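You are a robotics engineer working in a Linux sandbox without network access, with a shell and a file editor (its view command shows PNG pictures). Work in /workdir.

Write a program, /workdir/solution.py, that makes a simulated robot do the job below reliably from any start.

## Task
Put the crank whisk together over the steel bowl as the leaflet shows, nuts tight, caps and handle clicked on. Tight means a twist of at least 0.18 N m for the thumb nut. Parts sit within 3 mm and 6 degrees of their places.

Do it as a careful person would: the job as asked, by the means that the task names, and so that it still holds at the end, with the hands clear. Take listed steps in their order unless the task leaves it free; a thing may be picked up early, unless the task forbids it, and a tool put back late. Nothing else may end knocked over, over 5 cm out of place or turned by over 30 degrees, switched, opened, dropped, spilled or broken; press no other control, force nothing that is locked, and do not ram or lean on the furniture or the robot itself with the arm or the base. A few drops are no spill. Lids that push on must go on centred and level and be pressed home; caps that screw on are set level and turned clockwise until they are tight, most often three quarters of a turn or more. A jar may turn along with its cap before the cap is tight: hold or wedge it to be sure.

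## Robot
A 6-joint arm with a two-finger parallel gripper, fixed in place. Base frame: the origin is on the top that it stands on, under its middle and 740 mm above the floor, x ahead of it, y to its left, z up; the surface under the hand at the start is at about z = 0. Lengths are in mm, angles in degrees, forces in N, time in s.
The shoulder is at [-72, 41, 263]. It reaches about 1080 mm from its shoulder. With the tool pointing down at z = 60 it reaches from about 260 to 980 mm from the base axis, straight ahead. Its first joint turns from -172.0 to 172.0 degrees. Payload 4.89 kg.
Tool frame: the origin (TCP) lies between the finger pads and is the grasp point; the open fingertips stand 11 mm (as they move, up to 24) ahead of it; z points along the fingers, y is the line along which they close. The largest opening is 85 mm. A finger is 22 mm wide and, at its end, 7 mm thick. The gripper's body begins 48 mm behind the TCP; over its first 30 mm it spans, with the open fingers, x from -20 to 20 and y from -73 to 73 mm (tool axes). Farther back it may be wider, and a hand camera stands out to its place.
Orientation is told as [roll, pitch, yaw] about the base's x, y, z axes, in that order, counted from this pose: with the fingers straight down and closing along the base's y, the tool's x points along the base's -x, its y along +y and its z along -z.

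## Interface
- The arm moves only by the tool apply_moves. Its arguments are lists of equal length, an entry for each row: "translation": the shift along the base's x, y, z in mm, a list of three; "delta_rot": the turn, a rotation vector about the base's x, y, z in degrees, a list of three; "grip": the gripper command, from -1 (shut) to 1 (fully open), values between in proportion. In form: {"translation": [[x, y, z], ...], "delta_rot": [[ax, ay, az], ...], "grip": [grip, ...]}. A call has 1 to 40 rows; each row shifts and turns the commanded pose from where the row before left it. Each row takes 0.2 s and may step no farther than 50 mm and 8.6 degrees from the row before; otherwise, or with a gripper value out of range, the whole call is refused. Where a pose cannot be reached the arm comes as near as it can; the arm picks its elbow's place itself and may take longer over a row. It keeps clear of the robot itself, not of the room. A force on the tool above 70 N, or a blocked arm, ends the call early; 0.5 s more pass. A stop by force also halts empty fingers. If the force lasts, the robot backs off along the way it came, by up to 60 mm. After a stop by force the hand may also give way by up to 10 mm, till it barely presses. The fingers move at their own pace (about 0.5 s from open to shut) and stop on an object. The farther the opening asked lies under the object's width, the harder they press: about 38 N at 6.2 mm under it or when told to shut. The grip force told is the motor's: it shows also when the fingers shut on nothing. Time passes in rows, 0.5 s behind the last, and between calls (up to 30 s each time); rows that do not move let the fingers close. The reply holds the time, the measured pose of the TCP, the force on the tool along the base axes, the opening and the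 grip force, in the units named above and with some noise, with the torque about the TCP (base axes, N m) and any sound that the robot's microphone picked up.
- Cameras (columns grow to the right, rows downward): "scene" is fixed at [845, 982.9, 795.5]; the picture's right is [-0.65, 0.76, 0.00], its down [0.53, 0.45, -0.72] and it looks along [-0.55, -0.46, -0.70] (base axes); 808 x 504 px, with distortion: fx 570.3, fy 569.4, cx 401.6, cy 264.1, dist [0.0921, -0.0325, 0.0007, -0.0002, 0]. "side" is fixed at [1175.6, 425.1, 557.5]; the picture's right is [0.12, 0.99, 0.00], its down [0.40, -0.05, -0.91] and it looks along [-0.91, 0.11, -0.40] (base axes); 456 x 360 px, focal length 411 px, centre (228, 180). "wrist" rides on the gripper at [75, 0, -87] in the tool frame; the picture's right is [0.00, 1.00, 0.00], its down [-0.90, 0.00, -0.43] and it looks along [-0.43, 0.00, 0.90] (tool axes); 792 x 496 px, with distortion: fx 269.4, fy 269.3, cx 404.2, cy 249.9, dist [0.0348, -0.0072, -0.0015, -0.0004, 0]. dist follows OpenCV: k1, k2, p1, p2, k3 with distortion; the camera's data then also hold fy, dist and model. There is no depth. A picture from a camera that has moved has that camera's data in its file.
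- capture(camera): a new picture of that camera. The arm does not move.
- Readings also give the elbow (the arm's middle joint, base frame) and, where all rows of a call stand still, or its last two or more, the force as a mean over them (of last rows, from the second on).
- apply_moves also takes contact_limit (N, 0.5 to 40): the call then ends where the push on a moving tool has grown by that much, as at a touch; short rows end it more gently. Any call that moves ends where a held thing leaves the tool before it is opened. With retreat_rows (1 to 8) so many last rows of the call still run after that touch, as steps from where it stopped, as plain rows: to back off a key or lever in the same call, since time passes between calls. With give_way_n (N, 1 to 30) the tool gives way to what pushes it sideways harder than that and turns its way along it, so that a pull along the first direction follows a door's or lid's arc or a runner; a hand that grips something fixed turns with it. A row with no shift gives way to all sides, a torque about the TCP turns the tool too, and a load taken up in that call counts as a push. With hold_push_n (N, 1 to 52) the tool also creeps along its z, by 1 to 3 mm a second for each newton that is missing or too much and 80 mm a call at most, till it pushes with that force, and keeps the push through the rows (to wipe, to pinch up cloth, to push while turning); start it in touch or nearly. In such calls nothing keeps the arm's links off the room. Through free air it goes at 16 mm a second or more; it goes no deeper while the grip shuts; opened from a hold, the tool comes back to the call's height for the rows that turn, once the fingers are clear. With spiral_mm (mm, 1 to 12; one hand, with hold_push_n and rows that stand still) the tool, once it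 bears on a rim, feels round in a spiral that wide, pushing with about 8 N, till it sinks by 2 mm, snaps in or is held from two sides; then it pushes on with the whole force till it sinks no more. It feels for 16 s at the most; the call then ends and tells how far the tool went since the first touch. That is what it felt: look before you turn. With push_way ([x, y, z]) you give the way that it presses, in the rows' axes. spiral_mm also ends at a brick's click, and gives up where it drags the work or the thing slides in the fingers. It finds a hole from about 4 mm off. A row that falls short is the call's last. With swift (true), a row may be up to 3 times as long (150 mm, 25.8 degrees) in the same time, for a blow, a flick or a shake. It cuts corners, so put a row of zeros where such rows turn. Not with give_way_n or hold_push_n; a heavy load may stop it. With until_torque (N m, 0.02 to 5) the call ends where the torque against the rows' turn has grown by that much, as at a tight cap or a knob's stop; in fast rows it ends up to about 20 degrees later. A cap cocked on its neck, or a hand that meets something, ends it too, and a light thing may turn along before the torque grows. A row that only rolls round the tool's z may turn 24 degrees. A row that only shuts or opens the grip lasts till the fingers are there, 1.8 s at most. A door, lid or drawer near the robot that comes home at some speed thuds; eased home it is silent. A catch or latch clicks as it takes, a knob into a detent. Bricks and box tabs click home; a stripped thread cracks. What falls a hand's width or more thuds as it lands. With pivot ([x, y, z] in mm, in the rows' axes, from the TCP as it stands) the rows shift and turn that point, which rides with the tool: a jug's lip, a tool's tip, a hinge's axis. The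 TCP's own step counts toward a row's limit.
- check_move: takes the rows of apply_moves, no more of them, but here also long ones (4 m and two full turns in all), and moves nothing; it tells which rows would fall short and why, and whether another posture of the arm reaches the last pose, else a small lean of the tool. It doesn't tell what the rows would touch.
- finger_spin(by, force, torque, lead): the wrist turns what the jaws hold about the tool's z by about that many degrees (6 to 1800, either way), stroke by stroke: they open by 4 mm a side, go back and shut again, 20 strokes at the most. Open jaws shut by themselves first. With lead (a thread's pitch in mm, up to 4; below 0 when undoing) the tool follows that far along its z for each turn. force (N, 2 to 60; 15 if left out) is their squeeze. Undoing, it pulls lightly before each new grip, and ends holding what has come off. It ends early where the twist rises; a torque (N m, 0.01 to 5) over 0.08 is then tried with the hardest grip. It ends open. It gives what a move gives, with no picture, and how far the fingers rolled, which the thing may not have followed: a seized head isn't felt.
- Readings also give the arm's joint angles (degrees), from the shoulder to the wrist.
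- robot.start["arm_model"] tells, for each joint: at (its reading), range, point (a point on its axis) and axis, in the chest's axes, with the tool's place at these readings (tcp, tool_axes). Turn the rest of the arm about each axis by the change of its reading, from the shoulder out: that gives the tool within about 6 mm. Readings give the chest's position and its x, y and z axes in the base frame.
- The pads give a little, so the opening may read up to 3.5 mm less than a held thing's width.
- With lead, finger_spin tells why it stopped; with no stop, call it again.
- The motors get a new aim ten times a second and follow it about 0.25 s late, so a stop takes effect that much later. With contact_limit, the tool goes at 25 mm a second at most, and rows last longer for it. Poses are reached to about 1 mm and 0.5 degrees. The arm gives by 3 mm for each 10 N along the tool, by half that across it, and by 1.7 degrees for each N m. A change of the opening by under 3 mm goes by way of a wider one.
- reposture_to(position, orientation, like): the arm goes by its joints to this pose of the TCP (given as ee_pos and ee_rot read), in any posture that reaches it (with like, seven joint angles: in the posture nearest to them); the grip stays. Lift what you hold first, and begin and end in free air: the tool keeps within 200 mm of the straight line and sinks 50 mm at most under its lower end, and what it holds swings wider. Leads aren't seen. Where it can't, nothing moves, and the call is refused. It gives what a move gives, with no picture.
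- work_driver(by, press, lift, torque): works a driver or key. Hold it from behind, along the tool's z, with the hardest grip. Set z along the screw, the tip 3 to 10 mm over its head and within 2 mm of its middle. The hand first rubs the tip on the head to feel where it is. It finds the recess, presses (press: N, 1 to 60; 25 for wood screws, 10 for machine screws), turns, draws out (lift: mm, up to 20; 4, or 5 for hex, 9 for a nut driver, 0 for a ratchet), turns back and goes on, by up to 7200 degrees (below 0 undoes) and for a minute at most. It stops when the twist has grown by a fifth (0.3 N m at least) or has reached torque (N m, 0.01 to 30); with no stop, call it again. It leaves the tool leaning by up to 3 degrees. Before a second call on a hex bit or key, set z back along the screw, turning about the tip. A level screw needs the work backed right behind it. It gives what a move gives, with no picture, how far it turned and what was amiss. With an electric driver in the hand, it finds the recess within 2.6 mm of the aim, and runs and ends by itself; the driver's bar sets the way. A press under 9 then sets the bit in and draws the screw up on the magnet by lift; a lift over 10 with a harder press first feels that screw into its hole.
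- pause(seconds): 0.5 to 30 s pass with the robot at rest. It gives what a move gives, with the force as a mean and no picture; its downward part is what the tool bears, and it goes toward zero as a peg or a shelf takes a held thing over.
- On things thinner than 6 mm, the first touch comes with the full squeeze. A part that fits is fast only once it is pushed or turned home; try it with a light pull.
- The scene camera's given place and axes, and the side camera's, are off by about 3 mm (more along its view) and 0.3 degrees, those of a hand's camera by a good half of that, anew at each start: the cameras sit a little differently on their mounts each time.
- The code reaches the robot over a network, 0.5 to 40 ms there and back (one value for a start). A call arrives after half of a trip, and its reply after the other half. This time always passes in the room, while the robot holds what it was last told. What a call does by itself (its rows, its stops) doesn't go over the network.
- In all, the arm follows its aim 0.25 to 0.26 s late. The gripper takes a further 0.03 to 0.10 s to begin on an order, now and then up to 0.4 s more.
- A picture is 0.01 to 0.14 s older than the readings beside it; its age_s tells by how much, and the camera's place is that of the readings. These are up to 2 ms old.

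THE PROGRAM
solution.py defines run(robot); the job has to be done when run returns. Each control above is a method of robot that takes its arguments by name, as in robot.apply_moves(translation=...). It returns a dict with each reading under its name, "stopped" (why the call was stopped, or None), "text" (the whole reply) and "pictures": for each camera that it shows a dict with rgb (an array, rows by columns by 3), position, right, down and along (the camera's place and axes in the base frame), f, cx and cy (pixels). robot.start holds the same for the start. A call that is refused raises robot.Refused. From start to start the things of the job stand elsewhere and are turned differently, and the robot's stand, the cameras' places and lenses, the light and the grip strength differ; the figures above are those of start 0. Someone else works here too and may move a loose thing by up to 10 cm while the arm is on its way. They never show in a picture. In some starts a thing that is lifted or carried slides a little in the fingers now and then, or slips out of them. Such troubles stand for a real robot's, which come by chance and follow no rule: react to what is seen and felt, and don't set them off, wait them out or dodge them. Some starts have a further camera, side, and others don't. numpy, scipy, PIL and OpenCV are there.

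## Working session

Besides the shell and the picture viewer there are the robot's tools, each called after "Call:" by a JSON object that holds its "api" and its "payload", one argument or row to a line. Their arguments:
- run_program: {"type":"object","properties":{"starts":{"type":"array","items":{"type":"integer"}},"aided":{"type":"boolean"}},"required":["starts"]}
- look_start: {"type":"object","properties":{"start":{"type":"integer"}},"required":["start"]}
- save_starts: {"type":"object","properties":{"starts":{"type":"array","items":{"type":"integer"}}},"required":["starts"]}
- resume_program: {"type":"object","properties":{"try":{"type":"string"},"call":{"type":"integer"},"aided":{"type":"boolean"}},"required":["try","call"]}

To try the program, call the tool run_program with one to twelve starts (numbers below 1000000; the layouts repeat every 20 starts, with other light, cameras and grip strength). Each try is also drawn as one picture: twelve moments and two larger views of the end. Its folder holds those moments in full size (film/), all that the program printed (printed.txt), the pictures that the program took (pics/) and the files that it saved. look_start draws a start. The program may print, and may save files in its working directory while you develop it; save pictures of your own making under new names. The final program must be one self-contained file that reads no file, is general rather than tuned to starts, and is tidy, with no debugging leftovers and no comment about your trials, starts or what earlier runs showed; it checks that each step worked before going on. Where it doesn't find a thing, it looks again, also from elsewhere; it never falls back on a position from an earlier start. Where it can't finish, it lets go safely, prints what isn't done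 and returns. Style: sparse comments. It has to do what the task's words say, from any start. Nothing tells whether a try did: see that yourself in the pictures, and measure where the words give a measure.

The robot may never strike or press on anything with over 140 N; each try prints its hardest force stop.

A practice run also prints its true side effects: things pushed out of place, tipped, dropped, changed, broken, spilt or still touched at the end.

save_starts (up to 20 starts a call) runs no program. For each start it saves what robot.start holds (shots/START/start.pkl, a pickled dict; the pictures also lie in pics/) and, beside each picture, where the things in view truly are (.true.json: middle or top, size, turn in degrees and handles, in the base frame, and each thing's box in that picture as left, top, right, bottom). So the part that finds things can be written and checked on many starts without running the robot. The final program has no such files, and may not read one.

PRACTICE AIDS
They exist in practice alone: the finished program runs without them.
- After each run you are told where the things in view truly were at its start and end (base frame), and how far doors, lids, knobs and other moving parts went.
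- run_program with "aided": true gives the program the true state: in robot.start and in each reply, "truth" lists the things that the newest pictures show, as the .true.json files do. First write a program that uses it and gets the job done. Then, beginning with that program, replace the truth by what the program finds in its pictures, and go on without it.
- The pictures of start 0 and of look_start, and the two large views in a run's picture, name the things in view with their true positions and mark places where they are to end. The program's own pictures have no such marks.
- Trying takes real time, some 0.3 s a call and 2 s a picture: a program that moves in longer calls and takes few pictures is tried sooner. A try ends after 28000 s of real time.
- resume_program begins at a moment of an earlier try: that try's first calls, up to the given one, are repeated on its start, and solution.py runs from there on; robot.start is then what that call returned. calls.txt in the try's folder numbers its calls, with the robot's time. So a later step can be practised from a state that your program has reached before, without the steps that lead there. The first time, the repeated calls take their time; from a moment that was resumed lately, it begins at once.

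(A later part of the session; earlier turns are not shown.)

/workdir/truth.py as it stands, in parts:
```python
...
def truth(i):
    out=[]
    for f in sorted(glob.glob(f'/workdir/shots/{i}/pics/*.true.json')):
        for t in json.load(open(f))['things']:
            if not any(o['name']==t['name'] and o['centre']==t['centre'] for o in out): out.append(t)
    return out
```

View /workdir/v/a.png

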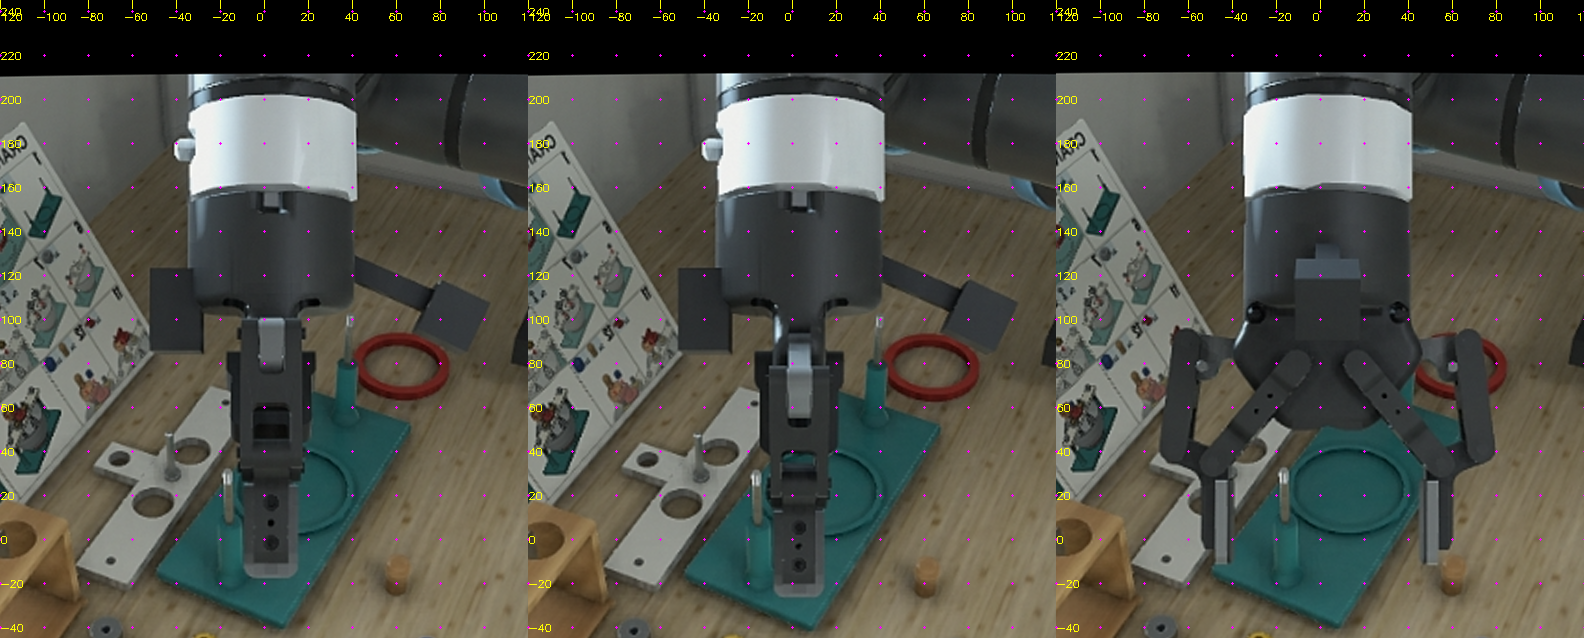

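```bash
cd /workdir; ls; ls src runs
```

```text
__pycache__
cal.py
dev.py
geo.py
leaf.py
lib0.py
pics
pr.sh
runs
shots
show.py
solution.py
src
start0
t1.py
t2.py
truth.py
v
runs:
002_start1
003_start1
004_start1
005_start1
006_start1
007_start1
008_start1
009_start1
010_start1

src:
a_geometry.py
b_parts.py
c_vision.py
```

```bash
cd /workdir; cat src/a_geometry.py src/b_parts.py src/c_vision.py dev.py
```

```text
"""Assembles the crank whisk over the steel bowl, in the order of the leaflet. Millimetres and degrees."""
import itertools

import cv2
import numpy as np
from scipy import ndimage
from scipy.spatial.transform import Rotation

X, Y, Z = np.eye(3)
ZERO = np.zeros(3)
DOWN = np.diag([-1.0, 1.0, -1.0])


class Trouble(Exception):
    """A step did not go as meant."""


# ---------------------------------------------------------------- geometry

def norm(v):
    return np.linalg.norm(v, axis=-1)


def unit(v):
    return v / np.maximum(norm(v), 1e-9)[..., None]


def turn(vector):
    return cv2.Rodrigues(np.radians(np.asarray(vector, float)))[0]


def turn_vector(matrix):
    return Rotation.from_matrix(matrix).as_rotvec(degrees=True)


def heading(angle):
    return np.array([np.cos(np.radians(angle)), np.sin(np.radians(angle)), 0.0])


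def bearing(v):
    return np.degrees(np.arctan2(v[1], v[0]))


def angle_between(a, b):
    return np.degrees(np.arccos(np.clip(a @ b, -1, 1)))


def wrap(angle, period=360):
    return (angle + period / 2) % period - period / 2


def flat(v):
    return np.array([v[0], v[1], 0.0])


class Pose:
    def __init__(self, p=ZERO, R=np.eye(3)):
        self.p, self.R = np.array(p, float), np.array(R, float)

    def __matmul__(self, other):
        return Pose(self.out(other.p), self.R @ other.R)

    def inverse(self):
        return Pose(-self.p @ self.R, self.R.T)

    def out(self, points):
        return np.asarray(points) @ self.R.T + self.p

    def into(self, points):
        return (np.asarray(points) - self.p) @ self.R

    def shifted(self, by):
        return Pose(self.p + by, self.R)

    def nudged(self, twist):
        return Pose(self.p + twist[:3], turn(twist[3:]) @ self.R)

    def toward(self, other, share):
        return self.nudged(share * np.r_[other.p - self.p, turn_vector(other.R @ self.R.T)])

    @property
    def axis(self):
        return self.R[:, 2]

    @property
    def yaw(self):
        return bearing(self.R[:, 0])

    @property
    def tilt(self):
        return angle_between(self.axis, Z)


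def upright(p, yaw=0.0):
    return Pose(p, turn(yaw * Z))


def along(p, axis):
    x = unit(np.cross(Y if abs(axis[1]) < 0.9 else X, axis))
    return Pose(p, np.c_[x, np.cross(axis, x), axis])


def tool_pose(p, yaw, lean=0.0):
    """Fingers down, the camera behind as seen along yaw; lean tips the fingers forward."""
    return Pose(p, turn(yaw * Z) @ turn(-lean * Y) @ DOWN)


class Solid:
    """A box, or a cylinder along its z, given by its half sizes."""

    def __init__(self, pose, half, round_):
        self.pose, self.half, self.round = pose, np.array(half, float), round_

    def moved(self, pose):
        return Solid(pose @ self.pose, self.half, self.round)

    def distance(self, points):
        q = np.abs(self.pose.into(points))
        if self.round:
            d = np.stack([np.hypot(q[..., 0], q[..., 1]) - self.half[0], q[..., 2] - self.half[2]], -1)
        else:
            d = q - self.half
        return norm(np.maximum(d, 0)) + np.minimum(d.max(-1), 0)

    def hides(self, points, eye):
        o = self.pose.into(eye)
        d = self.pose.into(points) - o + 1e-9
        t = np.sort([(-self.half - o) / d, (self.half - o) / d], axis=0)
        enter, leave = t[0].max(-1), t[1].min(-1)
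        if self.round:
            a, b = (d[..., :2] ** 2).sum(-1), d[..., :2] @ o[:2]
            root = np.sqrt(np.maximum(b * b - a * (o[:2] @ o[:2] - self.half[0] ** 2), 0))
            enter, leave = np.maximum(enter, (-b - root) / a), np.minimum(leave, (-b + root) / a)
        return (enter < leave) & (enter < 1) & (leave > 0)

    def skin(self, gap):
        """Points over the surface, no farther apart than gap."""
        x, y, z = (np.linspace(-h, h, int(np.ceil(2 * h / gap)) + 1) for h in self.half)
        if self.round:
            r = self.half[0]
            rings = [(r, h) for h in z] + [(q, h) for q in np.arange(r - gap, 0, -gap) for h in z[[0, -1]]]
            points = np.vstack([q * circle(max(6, int(6.3 * q / gap) + 1)) + h * Z for q, h in rings])
        else:
            points = np.array(list(itertools.product(x, y, z)))
            points = points[(np.abs(points) > self.half - 1e-6).any(1)]
        return self.pose.out(points)


def circle(count):
    a = (np.arange(count) + 0.5) * 2 * np.pi / count
    return np.c_[np.cos(a), np.sin(a), np.zeros(count)]


def box(x, y, z):
    low, high = np.array([x, y, z], float).T
    return Solid(Pose((low + high) / 2), (high - low) / 2, False)


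def rod(radius, z0, z1, x=0.0, y=0.0):
    return Solid(Pose([x, y, (z0 + z1) / 2]), [radius, radius, (z1 - z0) / 2], True)


def distance_to(solids, points):
    d = np.full(np.shape(points)[:-1], 1e3)
    for solid in solids:
        d = np.minimum(d, solid.distance(points))
    return d


def hidden_by(solids, points, eye):
    hidden = np.zeros(np.shape(points)[:-1], bool)
    for solid in solids:
        hidden |= solid.hides(points, eye)
    return hidden


def rim(radius, z, face=1, x=0.0, y=0.0, hole=False):
    """Edge samples of a circle: place, tangent and the normals of the two faces that meet there."""
    out = circle(int(np.clip(4 * radius, 24, 120)))
    return np.stack([radius * out + [x, y, z], np.cross(Z, out), face * Z + 0 * out, -out if hole else out], 1)


def ridge(a, b, first, second):
    a, b = np.array(a, float), np.array(b, float)
    count = int(np.clip(norm(b - a) / 3, 4, 50))
    return np.array([[a + (b - a) * (i + 0.5) / count, unit(b - a), first, second] for i in range(count)])


def top_ridges(x, y, z):
    return np.vstack([ridge([x[0], v, z], [x[1], v, z], Z, s * Y) for v, s in zip(y, (-1, 1))]
                     + [ridge([u, y[0], z], [u, y[1], z], Z, s * X) for u, s in zip(x, (-1, 1))])


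class Shape:
    """Solids for clearance and hiding; edges and the flanks of rods for fitting to pictures."""

    def __init__(self, solids, edges=(), flanks=(), cover=None):
        self.solids, self.flanks = solids, flanks
        self.cover = solids if cover is None else cover
        self.edges = np.vstack(edges) if len(edges) else np.zeros((0, 4, 3))

    def outline(self, eye, creases):
        """Places, tangents and outward directions of the edges seen from eye, in the shape's axes."""
        place, tangent, first, second = self.edges.transpose(1, 0, 2)
        sight = unit(eye - place)
        a, b = (first * sight).sum(1), (second * sight).sum(1)
        keep = (a * b < 0) | (creases & (a > 0) & (b > 0))
        parts = [np.stack([place, tangent, unit(first + second)], 1)[keep]]
        for flank in self.flanks:
            offset, radius, half = flat(eye - flank.pose.p), flank.half[0], flank.half[2]
            if norm(offset) > 1.5 * radius:
                for side in (-1, 1):
                    out = heading(bearing(offset) + side * np.degrees(np.arccos(radius / norm(offset))))
                    count = max(3, int(half))
                    parts.append(np.array([[flank.pose.p + radius * out + h * Z, Z, out]
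                                           for h in (np.arange(count) + 0.5) / count * 2 * half - half]))
        return np.vstack(parts).transpose(1, 0, 2)


# ---------------------------------------------------------------- the parts and the hand

POST, SPINDLE, TAB = 128.0, 42.0, 64.5
SHAPES = {}
SHAPES["bridge"] = Shape(
    [box((-147, 147), (-29, 29), (0, 12)), box((-20, 20), (29, 84), (0, 12)), rod(9, 12, 17), rod(4, 17, 73)],
    [top_ridges((-147, 147), (-29, 29), 12), top_ridges((-20, 20), (28, 84), 12), rim(11.5, 12, y=TAB, hole=True)]
    + [rim(r, 12, x=s * x, hole=True) for r, x in ((5, POST), (21.25, SPINDLE)) for s in (-1, 1)],
    cover=[box((-147, 147), (-29, 29), (0, 12)), box((-20, 20), (29, 84), (0, 12)), rod(5, 17, 73)])


def tip_ahead(width):
    return np.sqrt(57.15 ** 2 - (width / 2 - 6) ** 2) - 32.85


def hand_solids(width):
    tip, half = tip_ahead(width), width / 2
    solids = [box((-20, 20), (-73, 73), (-78, -48))]
    for s in (-1, 1):
        solids += [box((-11, 11), sorted((s * half, s * (half + 9))), (tip - 38, tip)),
                   box((-19, 19), sorted((s * half, s * (half + 30))), (-48, tip - 30))]
    return solids


# ---------------------------------------------------------------- pictures

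class View:
    """A picture with its camera; a hand camera's place follows from the tool's pose and the mount."""

    def __init__(self, picture, tool=None, width=0.0, mount=None):
        self.rgb = np.ascontiguousarray(picture["rgb"])
        self.focal = np.array([picture["f"], picture.get("fy", picture["f"])])
        self.centre = np.array([picture["cx"], picture["cy"]])
        self.dist = np.array(picture.get("dist", np.zeros(5)), float)
        self.fixed = Pose(picture["position"], np.c_[picture["right"], picture["down"], picture["along"]])
        self.tool, self.mount = tool, mount
        self.hand = [] if tool is None else [solid.moved(tool) for solid in hand_solids(width)]

    @property
    def camera(self):
        return self.fixed if self.tool is None else self.tool @ self.mount

    def project(self, points, camera=None):
        c = (camera or self.camera).into(points)
        x, y = (np.clip(c[..., i] / np.maximum(c[..., 2], 1e-3), -1.9, 1.9) for i in (0, 1))
        k1, k2, p1, p2 = self.dist[:4]
        r2 = x * x + y * y
        gain = 1 + k1 * r2 + k2 * r2 * r2
        return self.centre + self.focal * np.stack([x * gain + 2 * p1 * x * y + p2 * (r2 + 2 * x * x),
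                                                    y * gain + p1 * (r2 + 2 * y * y) + 2 * p2 * x * y], -1)

    def rays(self, pixels):
        pixels = np.asarray(pixels, float)
        plain = cv2.undistortPoints(((pixels - self.centre) / self.focal).reshape(-1, 1, 2), np.eye(3), self.dist)
        return unit(np.c_[plain[:, 0], np.ones(len(plain))] @ self.camera.R.T).reshape(*pixels.shape[:-1], 3)

    def at_height(self, pixels, z):
        rays, eye = self.rays(pixels), self.camera.p
        return eye + rays * ((z - eye[2]) / np.minimum(rays[..., 2], -1e-3))[..., None]

    def shows(self, points, solids=(), border=3):
        uv = self.project(points)
        inside = ((uv > border) & (uv < np.array(self.rgb.shape[1::-1]) - 1 - border)).all(-1)
        return inside & ~hidden_by([*self.hand, *solids], points, self.camera.p)

    def contrast(self):
        """Brightness and two stretched colour differences."""
        mix = np.array([[0.3, 0.5, 0.2], [1.0, -1.0, 0.0], [0.3, 0.3, -0.6]], np.float32)
        return cv2.transform(self.rgb.astype(np.float32), mix)


def sample(image, pixels):
    grid = np.asarray(pixels, np.float32).reshape(-1, 2)
    padded = np.pad(grid, ((0, -len(grid) % 512), (0, 0))).reshape(-1, 512, 2)
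    if not len(grid):
        return np.zeros((*np.shape(pixels)[:-1], *image.shape[2:]), np.float32)
    values = cv2.remap(image, padded, None, cv2.INTER_LINEAR, borderMode=cv2.BORDER_REPLICATE)
    return values.reshape(-1, *image.shape[2:])[:len(grid)].reshape(*np.shape(pixels)[:-1], *image.shape[2:])


class Trace:
    """A shape's outline in one view, with the picture's edge strength across each of its samples."""
    STEP = 0.5

    def __init__(self, view, shape, pose, solids, reach, creases=False):
        place, tangent, out = shape.outline(pose.into(view.camera.p), creases)
        own = [solid.moved(pose) for solid in shape.cover]
        seen = view.shows(pose.out(place + 0.8 * out), [*own, *solids])
        self.view, self.place, self.share = view, place[seen], seen.mean() if len(seen) else 0.0
        points = pose.out(self.place)
        self.pixel = view.project(points)
        ahead = unit(view.project(points + 0.1 * tangent[seen] @ pose.R.T) - self.pixel)
        normal = ahead[:, ::-1] * [1, -1]
        outward = view.project(points + 0.1 * out[seen] @ pose.R.T) - self.pixel
        self.normal = normal * np.where((normal * outward).sum(1) < 0, -1, 1)[:, None]
        self.offsets = np.arange(-reach - 1, reach + 1.01, self.STEP)
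        across = self.pixel[:, None] + self.offsets[:, None] * self.normal[:, None]
        image = view.contrast()
        profile = sum(sample(image, across + s * ahead[:, None]) for s in (-1, 0, 1)) / 3
        self.strength = norm(ndimage.gaussian_filter1d(profile, 1.3, axis=1, order=1, mode="nearest")) / self.STEP

    def shift(self, pose, camera=None):
        """How far the samples lie outside their first places, in pixels, at another pose."""
        return ((self.view.project(pose.out(self.place), camera) - self.pixel) * self.normal).sum(-1)

    def score(self, shifts):
        index = np.clip(np.rint((shifts - self.offsets[0]) / self.STEP).astype(int), 0, len(self.offsets) - 1)
        s = self.strength[np.arange(len(self.place)), index]
        return (s / (s + 8)).sum(-1)

    def nearest_edges(self, spread):
        """The offset of the likeliest edge at each sample, and its weight."""
        s = self.strength
        peak = (s[:, 1:-1] >= s[:, :-2]) & (s[:, 1:-1] > s[:, 2:])
        worth = peak * np.sqrt(s[:, 1:-1]) * np.exp(-0.5 * (self.offsets[1:-1] / spread) ** 2)
        rows, best = np.arange(len(s)), worth.argmax(1) + 1
        a, b, c = s[rows, best - 1], s[rows, best], s[rows, best + 1]
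        fine = np.clip(0.5 * (a - c) / np.minimum(a - 2 * b + c, -1e-6), -1, 1)
        return self.offsets[best] + fine * self.STEP, peak.any(1) * b ** 2 / (b ** 2 + 16)


def robust_step(jacobian, offsets, weights, scale, prior):
    step = np.zeros(jacobian.shape[1])
    for width in (4 * scale, 2 * scale, scale, scale):
        w = weights / (1 + ((offsets - jacobian @ step) / width) ** 2) ** 2
        step = np.linalg.solve(jacobian.T @ (w[:, None] * jacobian) + np.diag(prior), jacobian.T @ (w * offsets))
    return step


SLIDE = np.eye(6)[:2]
SLIDE_TURN = np.eye(6)[[0, 1, 5]]
SHIFT = np.eye(6)[:3]
FREE = np.eye(6)


def fit(shape, pose, views, ways, solids=(), search=0.0, creases=False):
    """Moves a shape along the given twists till its outline lies on the pictures' edges.

    Returns the pose and the share of the outline that is matched."""
    def traces(reach):
        found = [Trace(view, shape, pose, solids, reach, creases) for view in views]
        found = [trace for trace in found if len(trace.place)]
        return found, [np.array([trace.shift(pose.nudged(0.05 * way)) * 20 for way in ways]).T for trace in found]

    if search:
        nearest = min(norm(view.camera.p - pose.p) for view in views)
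        pitch = nearest / views[0].focal[0]
        found, slopes = traces(np.ceil(1.5 * search / pitch) + 2)
        steps = np.linspace(-search, search, 2 * int(min(np.ceil(search / pitch), 16)) + 1)
        grid = np.array(list(itertools.product(steps, steps)))
        grid = grid[norm(grid) <= search + 1e-6]
        if found:
            worth = sum(trace.score(grid @ slope[:, :2].T) for trace, slope in zip(found, slopes))
            pose = pose.nudged(grid[worth.argmax()] @ ways[:2])
    matched = 0.0
    for spread in (3.0, 2.0, 1.2, 1.0):
        found, slopes = traces(np.ceil(2 * spread))
        if sum(len(trace.place) for trace in found) < 12:
            return pose, 0.0
        offsets, weights = np.hstack([trace.nearest_edges(spread) for trace in found])
        jacobian = np.c_[np.vstack(slopes), np.ones(len(offsets))]
        step = robust_step(jacobian, offsets, weights, 0.5 * spread, np.r_[np.full(len(ways), 0.02), 0.02 * len(offsets)])
        pose = pose.nudged(step[:-1] @ ways)
        matched = np.mean(weights * (np.abs(offsets - jacobian @ step) < 0.8))
    return pose, matched


def calibrate(mount, views, shape, pose, solids):
    """Finds how the hand camera sits on the tool from several views of one thing; changes mount."""
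    for spread in (5.0, 3.0, 2.0, 1.2, 1.0, 1.0):
        found = [Trace(view, shape, pose, solids, np.ceil(2 * spread)) for view in views]
        found = [trace for trace in found if len(trace.place)]
        offsets, weights = np.hstack([trace.nearest_edges(spread) for trace in found])
        jacobian = 20 * np.vstack([np.array(
            [trace.shift(pose, trace.view.tool @ mount.nudged(0.05 * way)) for way in FREE]
            + [trace.shift(pose.nudged(0.05 * way)) for way in SLIDE_TURN]).T for trace in found])
        jacobian = np.c_[jacobian, np.ones(len(offsets))]
        step = robust_step(jacobian, offsets, weights, 0.5 * spread, np.r_[0.1, 0.1, 0.1, 5, 5, 5, 0.01, 0.01, 0.01, 5])
        better = mount.nudged(step[:6])
        mount.p, mount.R = better.p, better.R
        pose = pose.nudged(step[6:9] @ SLIDE_TURN)
    return pose, np.mean(weights * (np.abs(offsets - jacobian @ step) < 0.8))
import glob,pickle,sys,os
for _f in sorted(glob.glob('/workdir/src/*.py')): exec(compile(open(_f).read(),_f,'exec'))
np.set_printoptions(precision=2,suppress=True,linewidth=170)
def nominal():
    s,c=np.sin(np.radians(25.46)),np.cos(np.radians(25.46))
    return Pose([75,0,-87],np.c_[[0,1,0],[-c,0,-s],[-s,0,c]])
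def loadview(n,mount):
    p=pickle.load(open(n if n.endswith('.pkl') else n+'.pkl','rb'))
    return View(p,Pose(p['ee_pos'],Rotation.from_euler('xyz',p['ee_rot'],degrees=True).as_matrix()@DOWN),p.get('grip') or 85,mount)
def overlay(view,items,scale=3,pad=25,solids=(),creases=False,size=None):
    tr=[Trace(view,sh,pose,solids,3,creases) for sh,pose in items]
    px=np.vstack([t.pixel for t in tr])
    if not len(px): px=view.project(items[0][1].p)[None]
    H,W=view.rgb.shape[:2]
    lo=np.clip(px.min(0)-pad,0,[W-9,H-9]).astype(int); hi=np.clip(px.max(0)+pad,lo+8,[W,H]).astype(int)
    if size: scale=min(size/(hi-lo).max(),8)
    im=cv2.resize(view.rgb[lo[1]:hi[1],lo[0]:hi[0],::-1].copy(),None,fx=scale,fy=scale,interpolation=cv2.INTER_CUBIC)
    for q in px: cv2.circle(im,tuple(np.rint(((q-lo+.5)*scale-.5)*8).astype(int).tolist()),8,(255,0,255),-1,cv2.LINE_AA,3)
    return im
def sheet(ims,cols,name='/workdir/v/a.png'):
    H=max(i.shape[0] for i in ims);W=max(i.shape[1] for i in ims)
    out=np.zeros((H*-(-len(ims)//cols),W*cols,3),np.uint8)
    for k,i in enumerate(ims): out[k//cols*H:k//cols*H+i.shape[0],k%cols*W:k%cols*W+i.shape[1]]=i
    cv2.imwrite(name,out)
```

```bash
cd /workdir; cat lib0.py solution.py truth.py geo.py show.py pr.sh
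```

```text
import numpy as np, cv2, pickle, os, time
from scipy.spatial.transform import Rotation as Rot
from geo import *
def Rz(a): return Rot.from_euler('z',a,degrees=True).as_matrix()
def Rv(v): return Rot.from_rotvec(np.asarray(v,float),degrees=True).as_matrix()
def tool(yaw,lean=0): return Rz(yaw)@Rv([0,-lean,0])@R0
def tip(w): return -32.85+np.sqrt(57.15**2-(w/2-6)**2)
def G(w): return float(np.clip(w/42.5-1,-1,1))
Z=np.zeros(3); UP=np.array([0,0,1.])
class Arm:
    def __init__(s,robot,g=1.0):
        s.r=robot; s.last=robot.start; s.sync(); s.g=g; s.n=0; s.truth=robot.start.get('truth')
    def pose(s):
        return np.array(s.last['ee_pos'],float), Rot.from_euler('xyz',s.last['ee_rot'],degrees=True).as_matrix()@R0
    def sync(s): s.p,s.R=s.pose()
    def say(s,t=''):
        r=s.last; extra=[l for l in r['text'].split('\n') if not l.startswith(('time_s','ee_','force:','ft_t','grip','joint','elbow','chest'))]
        print(t,r['ee_pos'],r['ee_rot'],'F',r['force'],'T',r['ft_torque'],'w',r['grip_width'],r['gripper_force'],'t',r['time_s'],*extra)
    def rows(s,T,D,Gs,**k):
        r=s.r.apply_moves(translation=[list(map(float,t)) for t in T],delta_rot=[list(map(float,d)) for d in D],grip=[float(g) for g in Gs],**k)
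        s.last=r; s.g=Gs[-1]
        for t,d in zip(T,D): s.p=s.p+t; s.R=Rv(d)@s.R
        if r['stopped'] or set(k)-{'contact_limit'}: s.sync()
        return r
    def go(s,p=None,R=None,g=None,step=40,rstep=8,hold=0,**k):
        p=s.p if p is None else np.asarray(p,float); R=s.R if R is None else R; g=s.g if g is None else g
        d=p-s.p; rv=Rot.from_matrix(R@s.R.T).as_rotvec(degrees=True)
        n=int(max(1,np.ceil(np.linalg.norm(d)/step),np.ceil(np.linalg.norm(rv)/rstep)))
        T=[d/n]*n+[Z]*hold; D=[rv/n]*n+[Z]*hold
        for i in range(0,len(T),40):
            r=s.rows(T[i:i+40],D[i:i+40],[g]*len(T[i:i+40]),**k)
            if r['stopped']:
                if 'contact_limit' not in k: print('STOP',r['stopped'])
                break
        return r
    def by(s,d,**k): return s.go(s.p+np.asarray(d,float),**k)
    def grip(s,w): return s.rows([Z],[Z],[G(w)])
    def over(s,p,R,w=None,safe=250):
        if s.p[2]<safe: s.go([s.p[0],s.p[1],safe],step=25)
        s.go([p[0],p[1],max(safe,p[2])],R,None if w is None else G(w))
        s.go(np.asarray(p)+[0,0,6],step=25); s.go(p,step=1.2)
    def touch(s,d,f=4,step=2): return s.by([0,0,-d],step=step,contact_limit=f,hold=2)
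    def push(s,f,n=5,**k): return s.rows([Z]*n,[Z]*n,[s.g]*n,hold_push_n=f,**k)
    def snap(s,name,cam='wrist'):
        r=s.r.capture(camera=cam); p=r['pictures'][cam]
        if r.get('truth'): s.truth=r['truth']
        pickle.dump(dict(p,ee_pos=s.last['ee_pos'],ee_rot=s.last['ee_rot'],truth=r.get('truth'),grip=s.last['grip_width']),open(name+'.pkl','wb'))
        return p
    def tr(s,name,cam='scene'):
        s.snap('tmp',cam); print('   TRUTH',[(t['centre'],t['yaw'],t['tilt']) for t in s.truth if name in t['name']])

AX=np.array([60.,0,263])
def ik(p,R):
    tz=R[:,2]; W=p-242*tz-AX; r=np.hypot(W[0],W[1])
    q1=np.arctan2(W[1],W[0])-np.arcsin(134/r)
    e=np.array([np.cos(q1),np.sin(q1),0]); l=np.cross(UP,e)
    n=np.cross(tz,l); n/=np.linalg.norm(n); J=W-100*n; x,z=J@e,J[2]
    c=(x*x+z*z-425**2-392**2)/(2*425*392); q3=np.arccos(c)
    q2=np.arctan2(x,z)-np.arctan2(392*np.sin(q3),425+392*np.cos(q3))
    q4=q2+q3-np.arctan2(-n[2],n@e)
    return np.degrees([q1,q2,q3,q4,np.arccos(tz@l),np.arctan2(R[:,0]@np.cross(n,tz),-R[:,0]@n)])
def fk(q):
    q=np.radians(q); e=np.array([np.cos(q[0]),np.sin(q[0]),0]); l=np.cross(UP,e); d=lambda a:e*np.sin(a)+UP*np.cos(a)
    ph=q[1]+q[2]-q[3]; n=d(ph+np.pi/2); tz=l*np.cos(q[4])+d(ph+np.pi)*np.sin(q[4])
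    tx=-n*np.cos(q[5])+np.cross(n,tz)*np.sin(q[5])
    return AX+425*d(q[1])+392*d(q[1]+q[2])+134*l+100*n+242*tz, np.c_[tx,np.cross(tz,tx),tz]
def path(s,poses,g=None,step=40):
    T=[];D=[];p,R=s.p,s.R; g=s.g if g is None else g
    for q,Q in poses:
        d=q-p; rv=Rot.from_matrix(Q@R.T).as_rotvec(degrees=True); n=int(max(1,np.ceil(np.linalg.norm(d)/step),np.ceil(np.linalg.norm(rv)/8.4)))
        T+=[d/n]*n; D+=[rv/n]*n; p,R=q,Q
    for i in range(0,len(T),40):
        r=s.rows(T[i:i+40],D[i:i+40],[g]*len(T[i:i+40]))
        if r['stopped'] or 'out of reach' in r['text']: s.say('FAIL'); raise RuntimeError('path')
def jgo(s,p,R,g=None):
    a=ik(s.p,s.R); b=ik(np.asarray(p,float),R); n=int(np.abs(b-a).max()/7)+1
    path(s,[fk(a+(b-a)*t) for t in np.arange(1,n+1)/n],g)
def over(s,p,R,w=None,safe=240):
    p=np.asarray(p,float)
    def high(p):
        d=p[:2]-AX[:2]; r=np.linalg.norm(d); return np.r_[AX[:2]+d/r*np.clip(r,410,870),max(safe,p[2])]
    if s.p[2]<safe-1: path(s,[(np.r_[s.p[:2],min(safe,s.p[2]+130)],s.R),(high(s.p),s.R)],step=30)
    jgo(s,high(p),R,None if w is None else G(w))
    path(s,[(np.r_[p[:2],min(max(safe,p[2]+6),p[2]+130)],R),(p+[0,0,6],R)],step=25); s.go(p,step=1.2)
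Arm.path=path; Arm.jgo=jgo; Arm.over=over
def fine(s,p,R=None,tol=0.25,n=6,**k):
    E=[]
    for i in range(n):
        q,Q=s.pose(); d=np.asarray(p)-q; E.append(round(float(np.linalg.norm(d)),1))
        rv=Z if R is None else Rot.from_matrix(R@Q.T).as_rotvec(degrees=True)
        if np.linalg.norm(d)<tol and np.linalg.norm(rv)<.2: break
        s.rows([d],[rv],[s.g],give_way_n=25)
    print('   fine',E)
Arm.fine=fine
import os,sys
sys.path.insert(0,'/workdir')
from lib0 import *
CAM=np.array([75,0,-87.])
def run(robot):
    a=Arm(robot)
    B=np.array([406,400,0.]); k=0
    a.jgo([420,200,300],tool(0))
    for h,yaw,lean,off in ((300,-90,0,0),(300,0,0,0),(300,90,0,0),(300,180,0,0),(330,180,-20,-40),(280,90,-20,-30),(280,90,15,0),(280,20,-20,-60),(280,-70,-20,40),(420,-70,0,0),(420,90,0,0)):
        R=tool(yaw,lean); p=B+[0,0,h]+off*Rz(yaw)[:,0]-R@CAM
        a.jgo(p,R); a.snap(f'c{k}'); k+=1
    # noise against row length
    a.jgo([600,100,250],tool(0))
    for L in (0.04,0.06,0.09,0.12,0.2):
        E=[]
        for i in range(8):
            q=a.pose()[0]; d=np.array([L*(-1)**i,0,0]); a.rows([d]*5,[Z]*5,[1]*5); E.append(a.pose()[0]-q-5*d)
        print(L,np.std(E,0).round(2))
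    from geo import onplane
    sc=robot.start['pictures']['scene']; c=sc['position']+sc['along']*520
    for w in (85,20):
        a.jgo(c-[0,0,60],tool(156),G(w)); a.snap(f'h{w}a','scene'); a.jgo(c-[0,0,60],tool(66)); a.snap(f'h{w}b','scene')
        a.jgo(c,tool(66)@Rv([42,0,0])); a.say(); a.snap(f'h{w}c','scene'); a.jgo(c,tool(156,-42)); a.snap(f'h{w}d','scene')
import json,glob
def truth(i):
    out=[]
    for f in sorted(glob.glob(f'/workdir/shots/{i}/pics/*.true.json')):
        for t in json.load(open(f))['things']:
            if not any(o['name']==t['name'] and o['centre']==t['centre'] for o in out): out.append(t)
    return out
import numpy as np, cv2
from scipy.spatial.transform import Rotation as Rot
R0=np.diag([-1.,1,-1])
def cam_R(p): return np.array([p['right'],p['down'],p['along']],float)
def cam_K(p): return np.array([[p['f'],0,p['cx']],[0,p.get('fy',p['f']),p['cy']],[0,0,1.]])
def cam_D(p): return np.array(p.get('dist',[0,0,0,0,0]),float)
def project(p,P):
    P=np.asarray(P,float); sh=P.shape[:-1]
    c=(P.reshape(-1,3)-p['position'])@cam_R(p).T
    x=c[:,0]/c[:,2]; y=c[:,1]/c[:,2]; k=cam_D(p); r2=x*x+y*y
    g=1+k[0]*r2+k[1]*r2*r2
    xd=x*g+2*k[2]*x*y+k[3]*(r2+2*x*x); yd=y*g+k[2]*(r2+2*y*y)+2*k[3]*x*y
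    K=cam_K(p)
    return np.stack([K[0,0]*xd+K[0,2],K[1,1]*yd+K[1,2]],-1).reshape(*sh,2)
def ray(p,uv):
    uv=np.asarray(uv,float); sh=uv.shape[:-1]
    n=cv2.undistortPoints(uv.reshape(-1,1,2),cam_K(p),cam_D(p)).reshape(-1,2)
    d=np.c_[n,np.ones(len(n))]@cam_R(p)
    return (d/np.linalg.norm(d,axis=1,keepdims=True)).reshape(*sh,3)
def onplane(p,uv,z=0):
    d=ray(p,uv); o=np.asarray(p['position'],float)
    return o+d*((z-o[2])/d[...,2])[...,None]
def tri(ps,uvs):
    A=np.zeros((3,3)); b=np.zeros(3)
    for p,uv in zip(ps,uvs):
        d=ray(p,uv); M=np.eye(3)-np.outer(d,d); A+=M; b+=M@np.asarray(p['position'])
    return np.linalg.solve(A,b)
import pickle
def load(n): return pickle.load(open(n+'.pkl','rb'))
def plane_view(p,o,u,v,w,h,s):
    # o centre, u right, v up, w,h mm, s px/mm
    o,u,v=map(lambda a:np.asarray(a,float),(o,u,v))
    X,Y=np.meshgrid((np.arange(int(w*s))+.5)/s-w/2,h/2-(np.arange(int(h*s))+.5)/s)
    uv=project(p,o+X[...,None]*u+Y[...,None]*v).astype(np.float32)
    return cv2.remap(p['rgb'],uv[...,0],uv[...,1],cv2.INTER_CUBIC)[...,::-1].copy()
def grid(im,w,h,s,st=10,ox=0,oy=0):
    for x in range(-int(w/2//st)*st,int(w/2)+1,st):
        X=int(round((x+w/2)*s)); cv2.line(im,(X,0),(X,8),(0,255,255),1); cv2.putText(im,str(x+ox),(X-8,20),0,.35,(0,255,255),1)
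        for y in range(-int(h/2//st)*st,int(h/2)+1,st):
            Y=int(round((h/2-y)*s)); cv2.circle(im,(X,Y),1,(255,0,255),-1)
    for y in range(-int(h/2//st)*st,int(h/2)+1,st):
        Y=int(round((h/2-y)*s)); cv2.putText(im,str(y+oy),(0,Y+4),0,.35,(0,255,255),1)
    return im
import sys,pickle,cv2,numpy as np
# usage: show.py dir cols scale name[:x0,y0,x1,y1] ...
d,cols,sc=sys.argv[1],int(sys.argv[2]),float(sys.argv[3]); ims=[]
for a in sys.argv[4:]:
    n,*c=a.split(':')
    im=cv2.imread(f'{d}/{n}') if n.endswith(('.png','.jpg')) else pickle.load(open(f'{d}/{n}.pkl','rb'))['rgb'][...,::-1]
    if c: x0,y0,x1,y1=map(int,c[0].split(',')); im=im[y0:y1,x0:x1]
    im=cv2.resize(np.ascontiguousarray(im),None,fx=sc,fy=sc,interpolation=cv2.INTER_CUBIC if sc>=1 else cv2.INTER_AREA)
    cv2.putText(im,n,(3,14),0,0.5,(255,0,255),1); ims.append(im)
H=max(i.shape[0] for i in ims);W=max(i.shape[1] for i in ims)
out=np.zeros((H*-(-len(ims)//cols),W*cols,3),np.uint8)
for k,i in enumerate(ims): out[k//cols*H:k//cols*H+i.shape[0],k%cols*W:k%cols*W+i.shape[1]]=i
cv2.imwrite('/workdir/v/a.png',out)
#!/bin/bash
d=$(ls -d /workdir/runs/* | tail -1); sed -e 's/stopped in row \([0-9]*\): the force on the tool changed.*/TOUCH\1/' $d/printed.txt | head -n ${1:-200} | cut -c1-${2:-420}
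```

View /workdir/start0/pics/000_scene.png

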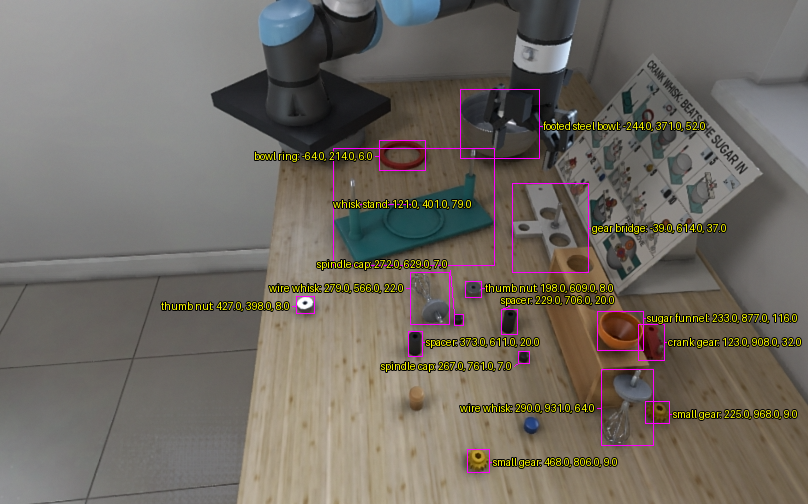

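```bash
cd /workdir; ls runs/009_start1 runs/009_start1/film; cat runs/009_start1/calls.txt | cut -c1-200 | tail -60; python3 -c "
from truth import *
for t in truth(1): print(t)
"
```

```text
runs/009_start1:
bowl1.pkl
bowl2.pkl
bowl3.pkl
bowl4.pkl
br0.pkl
br1.pkl
br2.pkl
br3.pkl
br4.pkl
br5.pkl
calls.txt
film
film.png
pics
printed.txt
ring4.pkl
solution.py
tmp.pkl

runs/009_start1/film:
00_0s.png
01_19s.png
02_37s.png
03_51s.png
04_67s.png
05_76s.png
06_92s.png
07_111s.png
08_132s.png
09_153s.png
10_180s.png
11_189s.png
91 119.4 s apply_moves
92 120.1 s apply_moves
93 120.9 s apply_moves
94 121.6 s apply_moves
95 122.5 s apply_moves
96 124.7 s apply_moves
97 128.0 s apply_moves
98 129.6 s apply_moves
99 131.1 s apply_moves
100 131.9 s apply_moves
101 132.6 s apply_moves
102 133.3 s apply_moves
103 134.1 s apply_moves
104 134.8 s apply_moves
105 135.6 s apply_moves
106 143.3 s apply_moves
107 144.3 s apply_moves
108 145.4 s apply_moves
109 145.5 s capture
110 146.8 s apply_moves
111 148.6 s apply_moves
112 150.3 s apply_moves
113 151.9 s apply_moves
114 152.6 s apply_moves
115 153.3 s apply_moves
116 154.1 s apply_moves
117 154.8 s apply_moves
118 155.6 s apply_moves
119 156.3 s apply_moves
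120 156.3 s capture
121 162.3 s apply_moves
122 163.0 s apply_moves
123 163.8 s apply_moves
124 164.5 s apply_moves
125 165.2 s apply_moves
126 166.0 s apply_moves
127 166.7 s apply_moves
128 166.8 s capture
129 168.2 s apply_moves
130 168.3 s capture
131 170.6 s apply_moves
132 172.4 s apply_moves
133 173.7 s apply_moves
134 175.5 s apply_moves
135 176.2 s apply_moves
136 176.9 s apply_moves
137 177.7 s apply_moves
138 178.4 s apply_moves
139 179.2 s apply_moves
140 179.9 s apply_moves
141 179.9 s capture
142 180.0 s capture
143 183.3 s apply_moves
144 183.3 s capture
145 186.5 s apply_moves
146 186.6 s capture
147 187.6 s apply_moves
148 188.7 s apply_moves
149 188.7 s capture
150 188.8 s capture
{'name': 'whisk stand', 'centre': [381.0, 290.0, 79.0], 'size': [310.0, 140.0, 158.0], 'yaw': 4.0, 'tilt': 0, 'foot_top_z': [0.0, 158.0], 'box': [321, 140, 461, 312]}
{'name': 'bowl ring', 'centre': [129.0, 258.0, 6.0], 'size': [112.0, 112.0, 11.0], 'yaw': -16.0, 'tilt': 0, 'foot_top_z': [0.0, 11.0], 'box': [299, 151, 353, 189]}
{'name': 'footed steel bowl', 'centre': [-3.0, 488.0, 52.0], 'size': [199.0, 199.0, 103.0], 'yaw': -82.0, 'tilt': 0, 'foot_top_z': [0.0, 103.0], 'box': [354, 51, 445, 124]}
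{'name': 'gear bridge', 'centre': [406.0, 442.0, 37.0], 'size': [294.0, 113.0, 73.0], 'yaw': 0.0, 'tilt': 0, 'foot_top_z': [0.0, 73.0], 'box': [406, 180, 504, 291]}
{'name': 'spacer', 'centre': [650.0, 277.0, 20.0], 'size': [22.0, 22.0, 40.0], 'yaw': 160.0, 'tilt': 0, 'foot_top_z': [0.0, 40.0], 'box': [438, 335, 453, 361]}
{'name': 'wire whisk', 'centre': [801.0, 324.0, 22.0], 'size': [50.0, 50.0, 131.0], 'yaw': -142.0, 'tilt': 85, 'foot_top_z': [-17.0, 60.0], 'box': [495, 379, 546, 451]}
{'name': 'small gear', 'centre': [839.0, 535.0, 9.0], 'size': [27.0, 27.0, 18.0], 'yaw': -117.0, 'tilt': 0, 'foot_top_z': [0.0, 18.0], 'box': [640, 380, 664, 401]}
{'name': 'spacer', 'centre': [657.0, 331.0, 20.0], 'size': [22.0, 22.0, 40.0], 'yaw': -90.0, 'tilt': 0, 'foot_top_z': [0.0, 40.0], 'box': [470, 327, 485, 353]}
{'name': 'wire whisk', 'centre': [798.0, 219.0, 22.0], 'size': [50.0, 50.0, 131.0], 'yaw': -115.0, 'tilt': 85, 'foot_top_z': [-17.0, 61.0], 'box': [436, 398, 479, 491]}
{'name': 'small gear', 'centre': [588.0, 288.0, 9.0], 'size': [27.0, 27.0, 18.0], 'yaw': 159.0, 'tilt': 0, 'foot_top_z': [0.0, 18.0], 'box': [426, 314, 443, 332]}
{'name': 'crank gear', 'centre': [767.0, 193.0, 32.0], 'size': [84.0, 55.0, 63.0], 'yaw': 47.0, 'tilt': 0, 'foot_top_z': [0.0, 63.0], 'box': [402, 410, 461, 452]}
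{'name': 'sugar funnel', 'centre': [785.0, 455.0, 116.0], 'size': [58.0, 58.0, 63.0], 'yaw': 0.0, 'tilt': 0, 'foot_top_z': [84.0, 147.0], 'box': [585, 310, 631, 350]}
{'name': 'thumb nut', 'centre': [715.0, 542.0, 8.0], 'size': [30.0, 30.0, 16.0], 'yaw': 179.0, 'tilt': 0, 'foot_top_z': [0.0, 16.0]}
{'name': 'spindle cap', 'centre': [592.0, 197.0, 7.0], 'size': [16.0, 16.0, 14.0], 'yaw': -68.0, 'tilt': 0, 'foot_top_z': [0.0, 14.0], 'box': [381, 336, 391, 349]}
{'name': 'thumb nut', 'centre': [610.0, 376.0, 8.0], 'size': [30.0, 30.0, 16.0], 'yaw': -114.0, 'tilt': 0, 'foot_top_z': [0.0, 16.0], 'box': [478, 305, 496, 323]}
{'name': 'spindle cap', 'centre': [874.0, 329.0, 7.0], 'size': [16.0, 16.0, 14.0], 'yaw': 29.0, 'tilt': 0, 'foot_top_z': [0.0, 14.0], 'box': [544, 455, 557, 470]}
```

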